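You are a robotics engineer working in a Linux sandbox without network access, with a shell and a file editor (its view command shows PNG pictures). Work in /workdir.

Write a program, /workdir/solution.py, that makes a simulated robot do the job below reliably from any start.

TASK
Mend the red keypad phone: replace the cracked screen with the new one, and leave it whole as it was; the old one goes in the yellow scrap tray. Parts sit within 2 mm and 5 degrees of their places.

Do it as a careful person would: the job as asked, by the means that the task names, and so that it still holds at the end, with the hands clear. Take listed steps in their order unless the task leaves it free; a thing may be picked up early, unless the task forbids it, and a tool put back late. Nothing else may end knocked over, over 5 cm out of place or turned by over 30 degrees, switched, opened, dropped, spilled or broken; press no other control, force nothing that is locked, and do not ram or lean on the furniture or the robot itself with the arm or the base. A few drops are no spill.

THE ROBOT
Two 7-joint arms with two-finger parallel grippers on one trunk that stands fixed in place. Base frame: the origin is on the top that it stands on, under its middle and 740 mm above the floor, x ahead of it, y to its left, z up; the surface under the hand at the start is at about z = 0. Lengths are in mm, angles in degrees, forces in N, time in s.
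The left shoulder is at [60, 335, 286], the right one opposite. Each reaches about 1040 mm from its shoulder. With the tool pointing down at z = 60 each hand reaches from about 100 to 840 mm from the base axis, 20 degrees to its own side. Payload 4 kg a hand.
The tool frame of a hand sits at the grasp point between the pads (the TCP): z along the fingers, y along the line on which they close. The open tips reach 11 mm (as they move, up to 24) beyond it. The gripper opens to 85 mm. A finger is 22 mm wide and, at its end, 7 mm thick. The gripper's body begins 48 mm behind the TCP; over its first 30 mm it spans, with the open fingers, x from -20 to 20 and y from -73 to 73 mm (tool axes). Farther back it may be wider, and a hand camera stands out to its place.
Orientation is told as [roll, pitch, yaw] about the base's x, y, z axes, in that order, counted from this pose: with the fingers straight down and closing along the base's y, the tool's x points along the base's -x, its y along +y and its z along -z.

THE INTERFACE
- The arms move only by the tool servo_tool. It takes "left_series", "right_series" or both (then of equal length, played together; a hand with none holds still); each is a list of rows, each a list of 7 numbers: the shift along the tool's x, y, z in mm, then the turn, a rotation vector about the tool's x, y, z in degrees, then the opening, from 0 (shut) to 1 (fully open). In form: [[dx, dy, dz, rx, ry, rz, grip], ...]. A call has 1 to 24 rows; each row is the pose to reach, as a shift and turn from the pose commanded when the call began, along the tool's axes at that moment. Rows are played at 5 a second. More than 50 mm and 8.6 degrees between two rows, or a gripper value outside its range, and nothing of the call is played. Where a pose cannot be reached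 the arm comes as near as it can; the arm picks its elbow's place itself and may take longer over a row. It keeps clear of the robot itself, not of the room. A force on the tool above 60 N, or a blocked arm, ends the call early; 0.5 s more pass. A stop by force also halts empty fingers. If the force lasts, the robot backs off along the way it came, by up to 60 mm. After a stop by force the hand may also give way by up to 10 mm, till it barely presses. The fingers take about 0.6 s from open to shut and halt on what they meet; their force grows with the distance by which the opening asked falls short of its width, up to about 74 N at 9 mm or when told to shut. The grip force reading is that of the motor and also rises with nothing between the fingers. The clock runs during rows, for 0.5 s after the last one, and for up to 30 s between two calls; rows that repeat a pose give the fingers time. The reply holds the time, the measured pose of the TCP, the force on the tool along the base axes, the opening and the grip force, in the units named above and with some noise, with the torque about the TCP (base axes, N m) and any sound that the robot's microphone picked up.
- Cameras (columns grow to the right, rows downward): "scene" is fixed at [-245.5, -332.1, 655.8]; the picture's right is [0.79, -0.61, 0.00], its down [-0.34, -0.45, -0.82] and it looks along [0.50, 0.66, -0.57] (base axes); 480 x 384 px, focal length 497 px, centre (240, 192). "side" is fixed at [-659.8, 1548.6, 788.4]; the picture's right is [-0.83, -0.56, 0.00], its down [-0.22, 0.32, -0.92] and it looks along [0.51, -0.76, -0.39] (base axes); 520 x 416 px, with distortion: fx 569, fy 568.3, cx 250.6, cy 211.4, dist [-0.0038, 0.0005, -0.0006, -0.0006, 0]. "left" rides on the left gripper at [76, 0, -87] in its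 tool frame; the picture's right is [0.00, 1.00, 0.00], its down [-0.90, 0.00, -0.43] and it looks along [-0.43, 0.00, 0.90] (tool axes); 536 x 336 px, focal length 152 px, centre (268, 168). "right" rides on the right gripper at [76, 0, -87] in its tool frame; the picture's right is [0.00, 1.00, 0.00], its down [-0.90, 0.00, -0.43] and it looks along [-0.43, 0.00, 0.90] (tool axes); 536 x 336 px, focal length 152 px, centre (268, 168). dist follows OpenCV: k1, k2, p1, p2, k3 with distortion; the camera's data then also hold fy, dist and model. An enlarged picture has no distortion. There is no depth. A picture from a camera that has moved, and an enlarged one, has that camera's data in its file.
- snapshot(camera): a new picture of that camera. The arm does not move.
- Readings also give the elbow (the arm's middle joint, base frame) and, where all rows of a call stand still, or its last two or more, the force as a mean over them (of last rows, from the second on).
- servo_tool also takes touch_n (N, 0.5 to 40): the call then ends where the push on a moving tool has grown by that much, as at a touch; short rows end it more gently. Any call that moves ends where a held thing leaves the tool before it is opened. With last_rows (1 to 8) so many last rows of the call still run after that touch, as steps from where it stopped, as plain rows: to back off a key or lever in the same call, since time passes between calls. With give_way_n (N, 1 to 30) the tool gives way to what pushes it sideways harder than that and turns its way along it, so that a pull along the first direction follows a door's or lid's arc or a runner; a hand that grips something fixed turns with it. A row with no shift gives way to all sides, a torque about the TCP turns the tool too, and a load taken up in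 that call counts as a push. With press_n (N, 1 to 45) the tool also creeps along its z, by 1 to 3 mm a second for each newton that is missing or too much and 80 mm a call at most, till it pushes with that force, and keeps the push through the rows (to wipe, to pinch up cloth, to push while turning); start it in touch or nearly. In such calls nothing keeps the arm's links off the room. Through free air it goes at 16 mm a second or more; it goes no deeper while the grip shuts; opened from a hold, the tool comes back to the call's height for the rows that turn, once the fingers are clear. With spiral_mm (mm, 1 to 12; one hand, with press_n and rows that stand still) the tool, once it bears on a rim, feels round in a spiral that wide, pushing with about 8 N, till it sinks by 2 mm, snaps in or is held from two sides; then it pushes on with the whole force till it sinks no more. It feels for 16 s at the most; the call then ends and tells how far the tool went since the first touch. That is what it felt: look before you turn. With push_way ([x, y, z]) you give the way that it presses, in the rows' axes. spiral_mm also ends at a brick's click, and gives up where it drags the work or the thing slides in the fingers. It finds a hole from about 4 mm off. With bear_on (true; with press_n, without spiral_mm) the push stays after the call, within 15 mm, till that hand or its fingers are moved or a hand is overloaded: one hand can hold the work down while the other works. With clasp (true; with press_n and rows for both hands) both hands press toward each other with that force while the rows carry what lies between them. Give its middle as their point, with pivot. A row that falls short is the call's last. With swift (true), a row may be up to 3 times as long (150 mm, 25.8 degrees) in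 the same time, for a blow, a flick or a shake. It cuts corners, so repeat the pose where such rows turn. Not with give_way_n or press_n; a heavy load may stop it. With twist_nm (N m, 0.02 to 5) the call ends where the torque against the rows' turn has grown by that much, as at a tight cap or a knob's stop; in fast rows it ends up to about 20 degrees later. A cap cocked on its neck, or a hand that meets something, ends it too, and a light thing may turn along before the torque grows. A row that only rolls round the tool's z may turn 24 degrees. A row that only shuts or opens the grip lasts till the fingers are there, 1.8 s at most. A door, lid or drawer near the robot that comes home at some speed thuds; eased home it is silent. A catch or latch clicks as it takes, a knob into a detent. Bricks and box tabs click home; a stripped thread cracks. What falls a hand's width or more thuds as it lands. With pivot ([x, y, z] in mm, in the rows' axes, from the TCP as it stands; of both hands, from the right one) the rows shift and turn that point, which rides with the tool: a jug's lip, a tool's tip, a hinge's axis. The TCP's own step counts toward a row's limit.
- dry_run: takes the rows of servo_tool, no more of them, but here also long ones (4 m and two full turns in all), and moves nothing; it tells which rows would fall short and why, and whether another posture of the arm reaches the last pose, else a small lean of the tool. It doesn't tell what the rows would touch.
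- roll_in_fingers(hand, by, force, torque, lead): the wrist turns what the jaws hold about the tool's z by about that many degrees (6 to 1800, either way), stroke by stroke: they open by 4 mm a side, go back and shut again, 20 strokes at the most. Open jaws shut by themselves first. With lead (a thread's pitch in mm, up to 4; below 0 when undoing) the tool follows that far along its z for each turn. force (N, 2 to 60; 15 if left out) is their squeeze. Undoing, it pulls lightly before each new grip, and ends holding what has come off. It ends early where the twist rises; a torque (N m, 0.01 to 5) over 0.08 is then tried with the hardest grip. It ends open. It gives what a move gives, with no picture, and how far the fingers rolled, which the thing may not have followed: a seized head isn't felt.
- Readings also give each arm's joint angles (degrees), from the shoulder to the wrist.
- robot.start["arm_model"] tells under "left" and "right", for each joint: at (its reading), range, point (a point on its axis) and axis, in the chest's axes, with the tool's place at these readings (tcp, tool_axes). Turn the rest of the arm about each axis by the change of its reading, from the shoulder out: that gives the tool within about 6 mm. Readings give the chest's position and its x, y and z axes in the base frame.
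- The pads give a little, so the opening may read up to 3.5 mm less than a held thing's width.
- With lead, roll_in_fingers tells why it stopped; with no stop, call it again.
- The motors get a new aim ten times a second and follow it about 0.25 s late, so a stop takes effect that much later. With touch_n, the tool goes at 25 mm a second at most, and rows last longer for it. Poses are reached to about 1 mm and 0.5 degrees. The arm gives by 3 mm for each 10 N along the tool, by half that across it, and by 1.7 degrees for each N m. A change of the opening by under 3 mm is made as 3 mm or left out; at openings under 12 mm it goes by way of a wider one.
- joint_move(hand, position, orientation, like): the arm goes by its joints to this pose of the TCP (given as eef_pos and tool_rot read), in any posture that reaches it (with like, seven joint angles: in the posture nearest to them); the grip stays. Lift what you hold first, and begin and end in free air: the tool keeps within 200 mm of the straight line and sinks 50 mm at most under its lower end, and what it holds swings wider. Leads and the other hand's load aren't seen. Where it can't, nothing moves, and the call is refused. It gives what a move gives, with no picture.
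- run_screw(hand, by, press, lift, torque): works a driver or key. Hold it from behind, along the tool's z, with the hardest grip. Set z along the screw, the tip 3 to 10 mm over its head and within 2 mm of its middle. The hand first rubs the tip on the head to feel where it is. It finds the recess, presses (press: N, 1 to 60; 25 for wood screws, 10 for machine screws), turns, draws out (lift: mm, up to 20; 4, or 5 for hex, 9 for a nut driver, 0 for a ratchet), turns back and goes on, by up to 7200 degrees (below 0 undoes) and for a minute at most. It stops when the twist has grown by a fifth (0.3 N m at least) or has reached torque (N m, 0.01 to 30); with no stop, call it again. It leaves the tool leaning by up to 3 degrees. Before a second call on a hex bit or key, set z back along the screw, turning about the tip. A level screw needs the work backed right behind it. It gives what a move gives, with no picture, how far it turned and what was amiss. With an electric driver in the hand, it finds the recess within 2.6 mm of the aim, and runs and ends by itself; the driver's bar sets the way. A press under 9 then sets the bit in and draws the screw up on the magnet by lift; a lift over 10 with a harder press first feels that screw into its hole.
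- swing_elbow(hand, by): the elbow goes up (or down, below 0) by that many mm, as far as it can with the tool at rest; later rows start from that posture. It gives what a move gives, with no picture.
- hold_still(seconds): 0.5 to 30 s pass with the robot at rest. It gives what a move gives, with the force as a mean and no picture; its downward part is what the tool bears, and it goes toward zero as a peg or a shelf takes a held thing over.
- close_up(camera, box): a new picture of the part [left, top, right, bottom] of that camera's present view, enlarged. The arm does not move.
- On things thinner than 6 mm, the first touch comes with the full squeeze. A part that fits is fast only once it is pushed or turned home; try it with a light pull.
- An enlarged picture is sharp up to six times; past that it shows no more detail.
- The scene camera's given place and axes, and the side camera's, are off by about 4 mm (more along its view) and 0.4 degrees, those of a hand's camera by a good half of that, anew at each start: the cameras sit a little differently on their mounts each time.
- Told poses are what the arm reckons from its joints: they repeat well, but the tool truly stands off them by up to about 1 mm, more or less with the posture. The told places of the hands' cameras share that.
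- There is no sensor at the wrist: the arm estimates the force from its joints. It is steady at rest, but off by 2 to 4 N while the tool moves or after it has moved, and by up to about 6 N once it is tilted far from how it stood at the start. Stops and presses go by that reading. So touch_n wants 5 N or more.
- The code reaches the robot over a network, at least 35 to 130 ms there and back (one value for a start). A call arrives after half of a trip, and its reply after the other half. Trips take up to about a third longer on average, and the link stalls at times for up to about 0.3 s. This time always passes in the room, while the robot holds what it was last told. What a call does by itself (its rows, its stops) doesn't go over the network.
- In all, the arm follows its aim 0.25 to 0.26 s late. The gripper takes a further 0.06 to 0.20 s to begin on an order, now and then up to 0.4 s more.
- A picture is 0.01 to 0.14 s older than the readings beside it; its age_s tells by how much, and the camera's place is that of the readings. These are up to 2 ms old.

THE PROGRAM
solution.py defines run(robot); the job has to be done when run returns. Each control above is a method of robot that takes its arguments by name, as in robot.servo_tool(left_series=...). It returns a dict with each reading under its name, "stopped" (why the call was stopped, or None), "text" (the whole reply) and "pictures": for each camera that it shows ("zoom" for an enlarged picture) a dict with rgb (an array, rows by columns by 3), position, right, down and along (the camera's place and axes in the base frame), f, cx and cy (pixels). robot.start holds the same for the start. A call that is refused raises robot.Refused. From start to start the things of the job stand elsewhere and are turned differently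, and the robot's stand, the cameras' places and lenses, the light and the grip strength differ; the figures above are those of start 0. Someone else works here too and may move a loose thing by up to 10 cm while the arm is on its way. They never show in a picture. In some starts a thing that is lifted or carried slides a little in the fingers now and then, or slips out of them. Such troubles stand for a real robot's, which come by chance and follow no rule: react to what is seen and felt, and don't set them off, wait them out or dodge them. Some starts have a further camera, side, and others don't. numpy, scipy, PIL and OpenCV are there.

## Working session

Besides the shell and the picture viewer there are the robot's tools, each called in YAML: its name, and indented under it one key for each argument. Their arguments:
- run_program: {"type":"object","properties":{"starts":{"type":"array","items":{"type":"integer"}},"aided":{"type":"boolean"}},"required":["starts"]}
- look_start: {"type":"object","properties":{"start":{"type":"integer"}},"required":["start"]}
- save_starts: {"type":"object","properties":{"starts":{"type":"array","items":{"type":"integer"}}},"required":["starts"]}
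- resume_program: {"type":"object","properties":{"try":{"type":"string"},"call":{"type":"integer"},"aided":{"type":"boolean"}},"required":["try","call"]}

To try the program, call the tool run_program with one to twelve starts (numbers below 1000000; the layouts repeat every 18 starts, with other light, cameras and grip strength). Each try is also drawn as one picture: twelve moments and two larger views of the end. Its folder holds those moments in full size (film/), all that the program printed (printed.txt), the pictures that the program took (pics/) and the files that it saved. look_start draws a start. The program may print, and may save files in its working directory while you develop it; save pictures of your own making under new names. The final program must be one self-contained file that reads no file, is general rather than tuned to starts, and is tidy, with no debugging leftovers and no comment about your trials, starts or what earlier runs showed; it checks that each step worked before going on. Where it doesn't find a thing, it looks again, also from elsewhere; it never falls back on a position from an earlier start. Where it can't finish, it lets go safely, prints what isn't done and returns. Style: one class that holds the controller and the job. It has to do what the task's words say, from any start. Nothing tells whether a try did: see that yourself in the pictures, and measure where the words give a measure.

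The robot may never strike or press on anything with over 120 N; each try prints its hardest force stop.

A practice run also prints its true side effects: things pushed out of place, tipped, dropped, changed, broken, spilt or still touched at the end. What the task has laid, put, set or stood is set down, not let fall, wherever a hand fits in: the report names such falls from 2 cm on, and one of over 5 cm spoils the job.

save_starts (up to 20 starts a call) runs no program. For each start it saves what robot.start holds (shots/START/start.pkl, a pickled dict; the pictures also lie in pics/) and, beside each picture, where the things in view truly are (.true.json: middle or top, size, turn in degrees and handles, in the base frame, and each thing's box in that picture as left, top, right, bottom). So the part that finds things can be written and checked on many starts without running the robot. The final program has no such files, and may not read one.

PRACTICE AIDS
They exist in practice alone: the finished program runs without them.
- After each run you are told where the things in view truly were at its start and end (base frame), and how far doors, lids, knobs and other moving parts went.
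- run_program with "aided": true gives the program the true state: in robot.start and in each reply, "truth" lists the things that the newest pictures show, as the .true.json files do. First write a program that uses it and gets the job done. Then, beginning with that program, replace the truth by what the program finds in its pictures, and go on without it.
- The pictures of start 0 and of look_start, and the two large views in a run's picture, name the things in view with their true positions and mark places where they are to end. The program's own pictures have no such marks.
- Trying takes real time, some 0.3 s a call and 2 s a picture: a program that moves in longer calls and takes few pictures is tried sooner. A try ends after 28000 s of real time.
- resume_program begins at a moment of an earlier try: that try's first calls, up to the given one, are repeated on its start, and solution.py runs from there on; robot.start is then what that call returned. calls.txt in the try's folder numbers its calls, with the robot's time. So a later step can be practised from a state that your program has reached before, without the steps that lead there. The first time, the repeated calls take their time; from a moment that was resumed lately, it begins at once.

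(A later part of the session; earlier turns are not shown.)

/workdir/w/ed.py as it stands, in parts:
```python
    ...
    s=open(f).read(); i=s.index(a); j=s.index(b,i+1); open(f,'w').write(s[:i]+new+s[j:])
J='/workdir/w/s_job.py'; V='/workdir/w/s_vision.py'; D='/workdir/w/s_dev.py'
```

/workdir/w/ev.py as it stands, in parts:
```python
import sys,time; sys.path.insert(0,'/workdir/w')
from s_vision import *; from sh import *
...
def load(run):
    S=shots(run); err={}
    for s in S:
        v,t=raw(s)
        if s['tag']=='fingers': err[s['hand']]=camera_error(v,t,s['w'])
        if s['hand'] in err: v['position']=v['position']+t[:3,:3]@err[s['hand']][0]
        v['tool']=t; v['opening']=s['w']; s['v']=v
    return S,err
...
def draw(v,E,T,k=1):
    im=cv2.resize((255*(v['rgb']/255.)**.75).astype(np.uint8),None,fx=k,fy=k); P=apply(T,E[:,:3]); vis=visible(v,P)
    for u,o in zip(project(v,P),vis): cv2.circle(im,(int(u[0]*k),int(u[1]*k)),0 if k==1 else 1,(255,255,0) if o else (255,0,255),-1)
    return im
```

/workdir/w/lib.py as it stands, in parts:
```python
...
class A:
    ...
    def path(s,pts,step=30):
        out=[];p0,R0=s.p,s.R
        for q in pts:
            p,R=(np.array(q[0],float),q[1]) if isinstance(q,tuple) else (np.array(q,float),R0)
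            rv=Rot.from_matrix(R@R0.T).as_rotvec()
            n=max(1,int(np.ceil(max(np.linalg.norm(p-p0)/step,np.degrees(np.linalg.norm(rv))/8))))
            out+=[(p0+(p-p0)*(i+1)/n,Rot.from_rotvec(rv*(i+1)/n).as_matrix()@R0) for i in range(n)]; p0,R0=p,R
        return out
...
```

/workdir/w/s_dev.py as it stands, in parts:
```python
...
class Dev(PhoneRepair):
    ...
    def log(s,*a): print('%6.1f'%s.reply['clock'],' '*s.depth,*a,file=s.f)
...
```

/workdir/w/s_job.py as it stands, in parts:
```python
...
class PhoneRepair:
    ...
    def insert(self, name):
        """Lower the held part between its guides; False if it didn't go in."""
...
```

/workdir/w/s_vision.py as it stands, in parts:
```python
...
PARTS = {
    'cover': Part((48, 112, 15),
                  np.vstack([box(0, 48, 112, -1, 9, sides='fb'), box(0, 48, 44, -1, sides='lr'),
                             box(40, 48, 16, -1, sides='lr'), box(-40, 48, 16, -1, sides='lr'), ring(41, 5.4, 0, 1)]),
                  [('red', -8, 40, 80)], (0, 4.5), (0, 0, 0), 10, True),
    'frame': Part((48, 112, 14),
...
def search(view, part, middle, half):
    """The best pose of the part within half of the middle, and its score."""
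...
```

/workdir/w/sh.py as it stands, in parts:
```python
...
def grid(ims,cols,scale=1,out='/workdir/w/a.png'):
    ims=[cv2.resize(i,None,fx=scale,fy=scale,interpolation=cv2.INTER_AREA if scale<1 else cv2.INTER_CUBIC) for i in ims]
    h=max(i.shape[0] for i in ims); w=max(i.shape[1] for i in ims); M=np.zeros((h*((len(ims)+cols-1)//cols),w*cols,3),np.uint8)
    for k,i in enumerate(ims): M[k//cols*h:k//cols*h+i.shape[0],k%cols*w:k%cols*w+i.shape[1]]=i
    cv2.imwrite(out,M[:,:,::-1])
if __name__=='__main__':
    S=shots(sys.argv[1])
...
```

```bash
cd /workdir; sed -n '/lay_out left board/,$p' runs/028_start8/log.txt | cut -c1-200; grep '!!' runs/028_start{5,8}/log.txt | cut -c1-330; cat > w/vw.py <<'E'
import sys,pickle; sys.path.insert(0,'/workdir/w')
from ev import *
exec(open('/workdir/w/s_job.py').read())
def views(run):
    S=pickle.load(open(f'/workdir/runs/{run}/views.pkl','rb'))
    for s in S:
        v=s['v']; v['rgb']=cv2.imdecode(v['rgb'],1); v['root']=np.sqrt(v['rgb'].astype(np.float32)/255)
    return S
if __name__=='__main__':
    S=views(sys.argv[1]); ims=[]
    for i in map(int,sys.argv[4:]):
        s=S[i]; im=draw(s['v'],PARTS[s['name']].edges,s['T'] if s['T'] is not None else s['guess']) if 'name' in s else s['v']['rgb'].copy()
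        cv2.putText(im,f"{i} {s.get('name','')} {'NONE' if s.get('T',0) is None else ''}",(2,14),0,.5,(255,0,255)); ims.append(im)
    grid(ims,int(sys.argv[2]),float(sys.argv[3]))
E
python3 w/vw.py 028_start8 3 0.9 14 15 16 17 18 19 20 21 22
```

```text
  69.3   > lay_out left board
  69.3    > pick left board
  70.2     measure #13 board [174.76 340.06  22.58] r[-2.11 -0.    0.17] free 0.99 dz -1.1 d [-0.01  0.04 -0.03] true [175.0, 340.0, 23.0] 0.0 0 w 48.9
  75.1     settle [-0.12  0.35 -0.04] [-0.19 -0.    0.03] 5s
  76.5     touch 5.8 False [ 0.  -0.4 -5.7] [0. 0. 0.]
  82.0     ~ ['heard: pop']
  82.0     measure #14 board [174.23 340.27  37.46] r[-2.11  0.   -0.25] free 0.99 dz -0.9 d [-0.42 -0.29 -0.02] true [174.0, 340.0, 38.0] 0.0 0 w 38.8
  82.0    > carry [176.8  549.12  12.03] r[0. 0. 0.]
  85.5     !! left stopped in row 15 (left hand): the held thing left the tool; the commanded pose is now the measured one [] [176.4 510.1  45.6] goal [177.02 559.73  39.86]
  87.6     > find left board ..
  88.9     < found #15 [167.   477.46  11.15] r[0.   0.   4.03] true [167.0, 478.0, 12.0] 4.0 0
  88.9    < carry False
  88.9    > pick left board
  92.1     measure #16 board [166.92 477.42  11.16] r[-0.    0.    3.94] free 0.97 dz -0.1 d [-0.08 -0.04  0.01] true [167.0, 478.0, 12.0] 4.0 0 w 48.9
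  95.9     settle [ 0.29 -0.17  0.18] [ 0.11 -0.12  0.11] 4s
  97.1     touch 5.8 True [-0.1  0.2 -0.8] [0.09 0.14 0.05]
 100.9     measure #17 board [167.24 477.16  11.16] r[-0.    0.    3.75] free 0.97 dz -0.2 d [ 0.31 -0.27  0.  ] true [167.0, 477.0, 12.0] 4.0 0 w 48.0
 102.4     settle [ 0.24 -0.21 -0.12] [ 0.1   0.01 -0.25] 2s
 104.0     touch 6.2 True [ 0.1  0.2 -2.4] [-0.    0.06  0.02]
 105.7     !! left stopped in row 1 (left hand): the held thing left the tool; the commanded pose is now the measured one [] [167.9 488.   36.1] goal [166.9 487.5  34.2]
 108.4     measure #18 board [163.14 476.94  11.16] r[-0.01  0.    3.94] free 0.97 dz -0.4 d [-4.1  -0.22 -0.  ] true [163.0, 477.0, 12.0] 4.0 0 w 48.0
 109.3     measure #19 board [163.18 476.95  11.16] r[-0.01  0.    3.94] free 0.97 dz -0.2 d [0.04 0.02 0.  ] true [163.0, 477.0, 12.0] 4.0 0 w 48.0
 111.9     settle [-0.07 -0.   -0.12] [-0.    0.13  0.11] 3s
 113.3     touch 6.2 True [ 0.  -0.5 -1.2] [-0.01  0.13 -0.05]
 117.1     measure #20 board [157.77 476.38  11.16] r[-0.01 -0.   -0.02] free 0.95 dz -0.3 d [-5.41 -0.58  0.  ] true [158.0, 477.0, 12.0] 0.0 0 w 48.0
 118.0     measure #21 board [157.67 476.33  11.17] r[-0.01  0.   -0.03] free 0.82 dz 0.6 d [-0.11 -0.05  0.  ] true [158.0, 477.0, 12.0] 0.0 0 w 48.0
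 124.1     settle [ 0.23 -0.11  0.17] [ 0.21  0.19 -0.2 ] 6s
 125.5     touch 6.8 True [-0.1 -0.8 -1. ] [-0.    0.13  0.05]
 129.9     measure #22 board [153.57 476.55  11.17] r[-0.01  0.   -1.3 ] free 0.99 dz -0.8 d [-4.1   0.22 -0.  ] true [154.0, 477.0, 12.0] -1.0 0 w 48.0
 130.8     measure #23 board [153.57 476.57  11.17] r[-0.01  0.   -1.32] free 0.98 dz -0.4 d [0.   0.02 0.  ] true [154.0, 477.0, 12.0] -1.0 0 w 48.0
 132.2     settle [-0.11 -0.15  0.37] [0.02 0.06 0.04] 1s
 133.8     touch 7.6 True [ 0.  -1.3 -1.7] [-0.3   0.32  0.32]
 137.8     measure #24 board [150.4  476.76  11.17] r[-0.02  0.   -1.61] free 0.96 dz -0.2 d [-3.17  0.19  0.01] true [151.0, 477.0, 12.0] -2.0 0 w 48.4
 145.1     settle [-0.09  0.37 -0.13] [ 0.12  0.13 -0.14] 7s
 146.4     touch 8.8 True [ 0.1 -1.1 -1.2] [0.   0.06 0.12]
runs/028_start5/log.txt:  12.8   !! left  ["left hand out of reach, approached as far as the arm can: row 12 (row 12: the arm would meet the robot's body; short by 4.0 mm and 0.0 degrees)"] [173.5 352.3  73.5] goal [174.06 351.32  70.21]
runs/028_start8/log.txt:  12.3   !! left  ["left hand out of reach, approached as far as the arm can: row 13 (row 13: the arm would meet the robot's body; short by 7.0 mm and 0.0 degrees)"] [174.6 351.8  77.1] goal [175.37 349.91  70.21]
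runs/028_start8/log.txt:  85.5     !! left stopped in row 15 (left hand): the held thing left the tool; the commanded pose is now the measured one [] [176.4 510.1  45.6] goal [177.02 559.73  39.86]
runs/028_start8/log.txt: 105.7     !! left stopped in row 1 (left hand): the held thing left the tool; the commanded pose is now the measured one [] [167.9 488.   36.1] goal [166.9 487.5  34.2]
```

View /workdir/w/a.png

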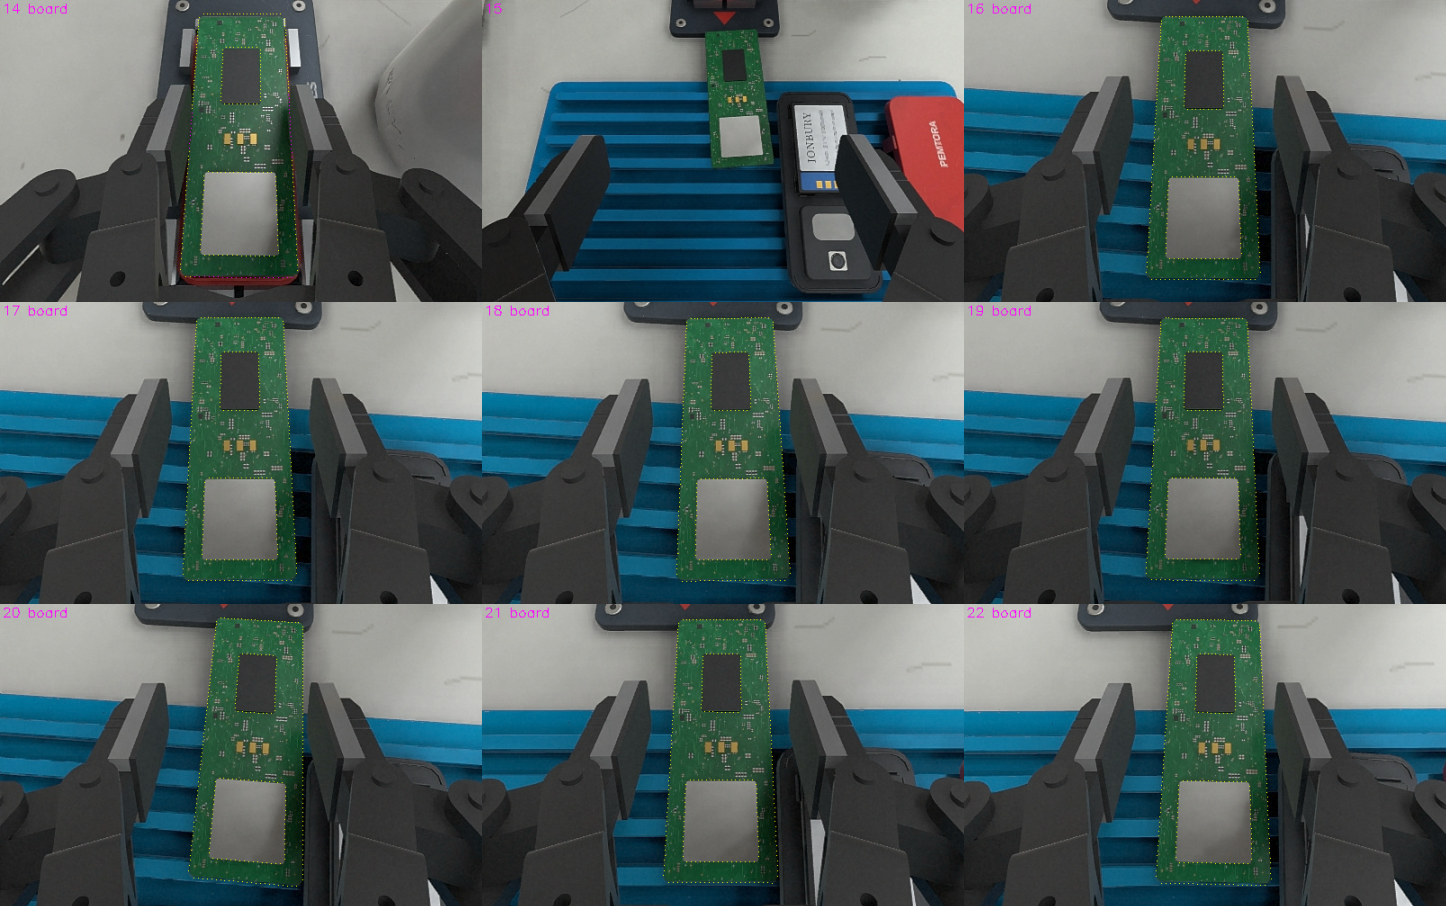

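```bash
cd /workdir; sed -n '/come_in right/,$p' runs/028_start4/log.txt | cut -c1-170 | head -75; grep -h -E "off_seat|< tap|press" runs/028_start{3,5}/log.txt | cut -c1-120
```

```text
 151.1  > come_in right
 156.8  < [-3.7  -0.    5.06]
 158.0  > find_tray
 158.0  < True [ 80.54 161.64  25.  ] r[  0.   0. -90.]
 158.0  > find right new screen ..
 160.1  < found #29 [214.34 137.1   13.74] r[0.   0.   5.14] true [213.0, 136.0, 13.0] 6.0 0
 160.1  > lay_out right new screen
 160.1   > pick right new screen
 162.3    measure #30 new screen [213.62 136.66  13.73] r[-0.   -0.    5.21] free 1.00 dz -0.9 d [-0.72 -0.45 -0.01] true [213.0, 136.0, 13.0] 6.0 0 w 43.6
 166.1    settle [-0.1   0.01  0.04] [ 0.01 -0.13  0.03] 4s
 167.4    touch 5.7 False [ 0.  -0.4 -5.3] [0. 0. 0.]
 169.9    measure #31 new screen [212.44 137.51  21.43] r[-0.    0.    5.31] free 0.95 dz 0.1 d [-1.08 -0.05  0.  ] true [212.0, 137.0, 21.0] 6.0 1 w 34.0
 169.9   > carry [228.91 505.27  14.53] r[ 0.    0.   -0.23]
 177.6   < carry True
 177.6   > put_down 11.13134945404861
 179.8    touch 11.6 True [ 0.4  0.3 -5.2] [0. 0. 0.]
 182.4   measure #32 new screen [229.63 504.78  14.52] r[-0.   0.  -0.4] free 1.00 dz -1.1 d [ 0.25 -0.53 -0.01] true [229.0, 504.0, 13.0] 0.0 0 w 42.9
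 182.4  > scrap cracked screen
 182.4   > pick right cracked screen
 184.1    measure #33 cracked screen [228.84 580.81  14.55] r[ 0.    0.   -0.82] free 1.00 dz 0.9 d [-0.12  0.19  0.01] true [229.0, 580.0, 13.0] 0.0 0 w 42.9
 185.5    settle [-0.18 -0.1  -0.38] [ 0.    0.06 -0.1 ] 1s
 186.9    touch 5.7 False [ 0.3  0.  -6.2] [0. 0. 0.]
 189.3    measure #34 cracked screen [227.83 580.35  23.05] r[-0.    0.   -0.65] free 0.91 dz -0.3 d [-0.99 -0.16 -0.  ] true [228.0, 580.0, 21.0] 0.0 0 w 34.0
 189.3   > carry [225.14 190.54  32.13] r[0. 0. 0.]
 197.5   < carry True
 197.5   > find_tray
 197.5   < False [ 80.54 161.64  25.  ] r[  0.   0. -90.]
 197.5   > tray_goal cracked screen
 197.5   < tray_goal [ 80.54 161.64   7.4 ] r[ 0.  0. 35.]
 197.5   > carry [ 80.54 161.64   7.4 ] r[ 0.  0. 35.]
 201.2   < carry True
 201.2   > put_down 4
 206.0    touch 33.5 True [ -0.2   0.6 -26.5] [-0.   0.  -0.1]
 208.6   measure #36 cracked screen [ 81.35 162.49   4.81] r[ 0.   -0.   35.14] free 0.99 dz 0.1 d [ 0.13  0.69 -2.59] true [81.0, 161.0, 6.0] 36.0 0 w 42.9
 211.5  > install new screen
 211.5   > pick left new screen
 214.4    measure #38 new screen [229.32 504.65  14.51] r[-0.    0.   -0.24] free 1.00 dz -1.0 d [-0.31 -0.14 -0.01] true [229.0, 504.0, 13.0] 0.0 0 w 43.6
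 217.0    settle [ 0.33 -0.06  0.16] [ 0.1   0.13 -0.02] 3s
 218.3    touch 5.7 False [-0.1 -0.1 -5.9] [0.   0.06 0.02]
 220.6    measure #39 new screen [229.41 504.56  22.51] r[ 0.   -0.   -0.28] free 1.00 dz -1.0 d [ 0.08 -0.39 -0.01] true [229.0, 504.0, 21.0] 0.0 0 w 34.0
 220.6   > carry [175.46 366.64  19.93] r[ 0.    0.   -0.11]
 224.2   < carry True
 224.2   > insert new screen
 224.2    measure #40 new screen [176.29 365.91  34.19] r[0.1  0.   0.41] free 0.91 dz -0.2 d [ 0.4   0.22 -0.  ] true [176.0, 365.0, 32.0] 1.0 0 w 34.0
 227.7    settle [ 0.02 -0.06  0.17] [ 0.1  -0.06  0.09] 4s
 229.8    touch 9.8 True [ 0.   0.6 -6.8] [-0.1   0.06  0.02]
 229.8    measure #41 new screen [175.16 366.88  20.1 ] r[ 0.   -0.    0.03] free 1.00 dz -1.6 d [-0.35 -0.3  -0.01] true [175.0, 366.0, 18.0] 0.0 0 w 34.0
 229.8    off_seat [0.35 0.16] [-0.3   0.24  0.16] r[ 0.   -0.    0.14]
 229.8   < insert True
 232.7   measure #42 new screen [175.33 366.98  20.09] r[ 0.   -0.   -0.04] free 0.98 dz -1.4 d [ 0.17  0.1  -0.01] true [175.0, 366.0, 18.0] 0.0 0 w 42.9
 232.7   off_seat [0.36 0.16] [-0.13  0.34  0.16] r[ 0.   -0.    0.06]
 232.7   > tap left [175.46 366.64  19.93] r[ 0.    0.   -0.11]
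 235.8    touch 9.0 True [-0.1  0.4 -4.4] [-0.1  -0.45  0.04]
 236.5   < tap -0.4000657985247358
 236.5  > install plate
 236.5   > pick left plate
 239.1    measure #43 plate [272.96 543.69  12.74] r[ 0.   -0.   -0.06] free 1.00 dz 0.6 d [-0.48  0.22  0.  ] true [273.0, 543.0, 12.0] 0.0 0 w 43.6
 239.1    > tap left [272.96 543.69  12.74] r[ 0.   -0.   -0.06]
 242.3     touch 9.0 True [-0.1  0.3 -3.8] [-0.   -0.06  0.08]
 243.0    < tap -0.1056367931985065
 245.3    settle [ 0.33 -0.39  0.34] [ 0.2  -0.   -0.34] 2s
 246.6    touch 5.0 False [ 0.   0.3 -5. ] [ 0.   0.  -0.1]
 248.9    measure #44 plate [273.47 543.96  20.34] r[-0.   -0.07  0.06] free 0.98 dz 0.9 d [ 0.37 -0.42  0.  ] true [273.0, 543.0, 20.0] 0.0 0 w 34.0
 248.9   > carry [175.46 366.64  21.53] r[ 0.    0.   -0.11]
 253.5   < carry True
 253.5   > insert plate
 253.5    measure #45 plate [175.39 366.77  34.01] r[ 0.1  -0.   -0.13] free 0.95 dz 0.1 d [ 0.26  0.37 -0.  ] true [175.0, 366.0, 34.0] 0.0 0 w 34.0
 261.6    settle [0.13 0.6  0.8 ] [ 0.   -0.    0.08] 8s
 263.3    touch 6.5 True [ 0.  -0.4 -4.6] [0. 0. 0.]
 263.3    measure #46 plate [175.29 366.41  21.23] r[ 0.   -0.   -0.01] free 0.98 dz -0.6 d [-0.32 -0.42 -0.  ] true [175.0, 366.0, 21.0] 0.0 0 w 34.0
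 263.3    off_seat [ 0.25 -0.3 ] [-0.17 -0.22 -0.3 ] r[ 0.  -0.   0.1]
 263.3   < insert True
 266.0   measure #47 plate [175.57 366.39  21.23] r[ 0.   -0.    0.05] free 0.97 dz 0.1 d [ 0.28 -0.02 -0.  ] true [175.0, 366.0, 21.0] 0.0 0 w 42.9
 266.0   off_seat [ 0.29 -0.3 ] [ 0.11 -0.25 -0.3 ] r[ 0.   -0.    0.16]
 266.0   > tap left [175.46 366.64  21.53] r[ 0.    0.   -0.11]
  17.6   < tap 0.3337609558689323
  94.2     < tap -0.19316539903109486
 221.3    off_seat [0.41 3.57] [0.36 0.06 3.57] r[ 0.    0.   -0.15]
 233.7    off_seat [0.48 0.1 ] [0.29 0.37 0.1 ] r[-0.2   0.06 -0.37]
 236.9   off_seat [0.33 0.09] [0.19 0.28 0.09] r[-0.2   0.07 -0.17]
 241.1   < tap -0.09995015726126866
 248.0    < tap -0.29287985194711297
 265.2    off_seat [ 0.4  -0.09] [-0.14  0.27 -0.09] r[-0.1  -0.06  0.42]
 268.4   off_seat [ 0.35 -0.1 ] [-0.05  0.24 -0.1 ] r[-0.1  -0.06  0.38]
 272.6   < tap -0.2999501572612644
 289.9    off_seat [0.62 1.13] [ 0.15 -0.56  1.13] r[ 0.08 -0.    0.16]
 297.6   press True [[0.2, 9.0, 24.5], [1.4, -0.4, 0.1]] [-0.3  0.4 -1.6]
 300.5   off_seat [ 0.5  -1.03] [-0.12 -0.48 -1.03] r[ 0.08 -0.    0.06]
 300.5   > press_home board
 304.8   < tap 0.300049842738737
 330.3    off_seat [0.5  0.02] [-0.43 -0.08  0.02] r[-0.01  0.06  0.08]
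 336.7   press True [[3.2, 6.4, 23.9], [1.9, -0.8, 1.7]] [ 0.2  0.1 -1.2]
 339.6   off_seat [0.52 0.01] [-0.08 -0.43  0.01] r[-0.    0.06  0.23]
 339.6   > press_home frame
 344.2   < tap -0.3999501572612587
 366.0    off_seat [0.82 1.3 ] [ 0.02 -0.71  1.3 ] r[ 0.   -0.    0.26]
 369.8   press True [[0.0, 4.6, 12.1], [1.0, 0.1, 4.4]] [-0.1  0.5 -1.3]
 372.7   off_seat [ 0.62 -0.81] [ 0.02 -0.49 -0.81] r[ 0.   -0.    0.33]
 372.7   > press_home cover
 377.0   < tap -0.09995015726126155
  16.9   < tap -0.056547027254651994
  97.7     < tap -0.29578172627788746
 127.0     < tap -0.9015698292265171
 245.1    off_seat [ 0.13 -0.22] [ 0.11 -0.03 -0.22] r[ 0.   -0.06 -0.06]
 248.1   off_seat [ 0.25 -0.22] [ 0.16 -0.23 -0.22] r[ 0.   -0.06 -0.08]
 252.3   < tap 0.0003446140914462603
 259.3    < tap -0.09961454851073626
 274.9    off_seat [0.36 0.59] [0.06 0.31 0.59] r[-0.09  0.13  0.19]
 277.9   off_seat [0.13 0.59] [0.09 0.07 0.59] r[-0.09  0.13  0.1 ]
 282.1   < tap -0.3996553859085452
 304.3    off_seat [0.55 0.57] [ 0.34 -0.43  0.57] r[-0.   -0.2   0.24]
 308.8   press True [[-2.0, 6.4, 17.7], [-2.3, 0.0, 4.6]] [ 0.   0.3 -1.3]
 311.6   off_seat [0.37 0.54] [0.13 0.22 0.54] r[ 0.   -0.2   0.28]
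 311.6   > press_home board
 315.9   < tap 0.40034461409144484
 343.5    off_seat [0.39 0.81] [ 0.12 -0.01  0.81] r[ 0.   -0.06  0.28]
 352.5   press True [[-0.7, 11.9, 32.8], [-0.6, 0.4, 4.2]] [-0.3  0.1 -1.4]
 355.3   off_seat [0.3  0.79] [ 0.03 -0.09  0.79] r[ 0.   -0.06  0.27]
 355.3   > press_home frame
 359.8   < tap -0.2996553859085509
 381.6    off_seat [0.59 1.33] [0.15 0.58 1.33] r[-0.01 -0.    0.04]
 386.9   press True [[-3.7, 5.0, 20.4], [-2.0, -1.3, 4.2]] [-0.1 -0.4 -1.4]
 389.8   off_seat [0.83 1.32] [0.03 0.63 1.32] r[-0.   -0.    0.48]
 389.8   > press_home cover
 393.9   < tap -0.09965538590854806
```

```bash
cd /workdir; python3 - <<'E'
import re,glob,collections,numpy as np
D=collections.defaultdict(list)
for f in glob.glob('runs/028*/log.txt'):
    right=False
    for l in open(f):
        if 'come_in right' in l: right=True
        if '> install' in l: right=False
        m=re.search(r'measure #\d+ (\D+?) \[\s*(\S+)\s+(\S+)\s+(\S+?)\s*\].*free (\S+) dz (\S+) .* w (\S+)',l)
        if m:
            n=m[1]; y=float(m[3]); held=float(m[7])<{'cover':50,'frame':50,'board':41}.get(n,36)
            D[('R' if right else 'L',n,'held' if held else 'rest' if y>450 else 'phone')].append((float(m[6]),float(m[5]),float(m[4])))
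for k,v in sorted(D.items()):
    v=np.array(v); print(k,len(v),'dz %.2f sd %.2f'%(v[:,0].mean(),v[:,0].std()),'minscore',v[:,1].min(),'z %.1f'%np.median(v[:,2]))
E
grep -h -B1 -A0 "elbow\|\] \[" runs/028_start{3,5,4}/log.txt | grep -E "^ *[0-9.]+ +\[" | cut -c1-120
```

```text
('L', 'board', 'held') 13 dz -0.78 sd 0.59 minscore 0.78 z 33.6
('L', 'board', 'phone') 11 dz -0.65 sd 0.38 minscore 0.88 z 22.8
('L', 'board', 'rest') 15 dz -0.36 sd 0.39 minscore 0.82 z 11.2
('L', 'cover', 'held') 13 dz -0.84 sd 0.46 minscore 0.84 z 46.2
('L', 'cover', 'phone') 15 dz -0.57 sd 0.46 minscore 0.91 z 32.0
('L', 'cover', 'rest') 7 dz 0.84 sd 0.63 minscore 0.96 z 26.3
('L', 'cracked screen', 'held') 3 dz 0.13 sd 0.25 minscore 0.89 z 23.9
('L', 'cracked screen', 'phone') 2 dz 0.20 sd 0.00 minscore 0.92 z 20.1
('L', 'cracked screen', 'rest') 7 dz 0.69 sd 0.33 minscore 1.0 z 14.8
('L', 'frame', 'held') 13 dz -0.21 sd 0.33 minscore 0.85 z 44.8
('L', 'frame', 'phone') 11 dz -0.74 sd 0.26 minscore 0.92 z 31.1
('L', 'frame', 'rest') 7 dz 0.27 sd 0.42 minscore 0.96 z 25.1
('L', 'new screen', 'held') 11 dz -0.75 sd 0.60 minscore 0.91 z 22.5
('L', 'new screen', 'phone') 3 dz -1.40 sd 0.24 minscore 0.98 z 20.1
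('L', 'new screen', 'rest') 3 dz -1.20 sd 0.28 minscore 1.0 z 14.5
('L', 'plate', 'held') 14 dz -0.03 sd 0.77 minscore 0.84 z 23.9
('L', 'plate', 'phone') 9 dz -0.23 sd 0.24 minscore 0.9 z 21.5
('L', 'plate', 'rest') 10 dz 0.21 sd 0.33 minscore 0.9 z 12.9
('R', 'cracked screen', 'held') 3 dz -0.23 sd 0.25 minscore 0.89 z 23.4
('R', 'cracked screen', 'phone') 3 dz -0.60 sd 0.50 minscore 0.92 z 7.4
('R', 'cracked screen', 'rest') 3 dz 0.63 sd 0.45 minscore 1.0 z 14.8
('R', 'new screen', 'held') 3 dz 0.20 sd 0.14 minscore 0.95 z 22.3
('R', 'new screen', 'phone') 3 dz -0.40 sd 0.37 minscore 0.99 z 14.5
('R', 'new screen', 'rest') 3 dz -0.47 sd 0.49 minscore 1.0 z 14.5
  17.6  [-28.4, 60.8, 54.4, 139.3, -47.0, 74.5, -135.5] [381.8, 512.9, 487.1]
 136.9  [-49.5, 60.6, 60.4, 82.4, -32.0, 113.8, -152.5] [293.1, 617.0, 488.1]
  16.9  [-42.8, 50.7, 32.1, 138.4, -40.8, 59.9, -152.3] [296.0, 557.1, 549.9]
 161.0  [-54.8, 54.8, 46.9, 82.4, -26.8, 108.9, -161.5] [254.0, 617.1, 524.0]
  15.9  [-34.4, 55.2, 44.3, 138.8, -44.8, 67.2, -143.8] [342.9, 531.9, 522.0]
 151.1  [-52.3, 57.1, 53.1, 82.8, -29.3, 110.7, -157.1] [272.1, 616.0, 509.9]
```

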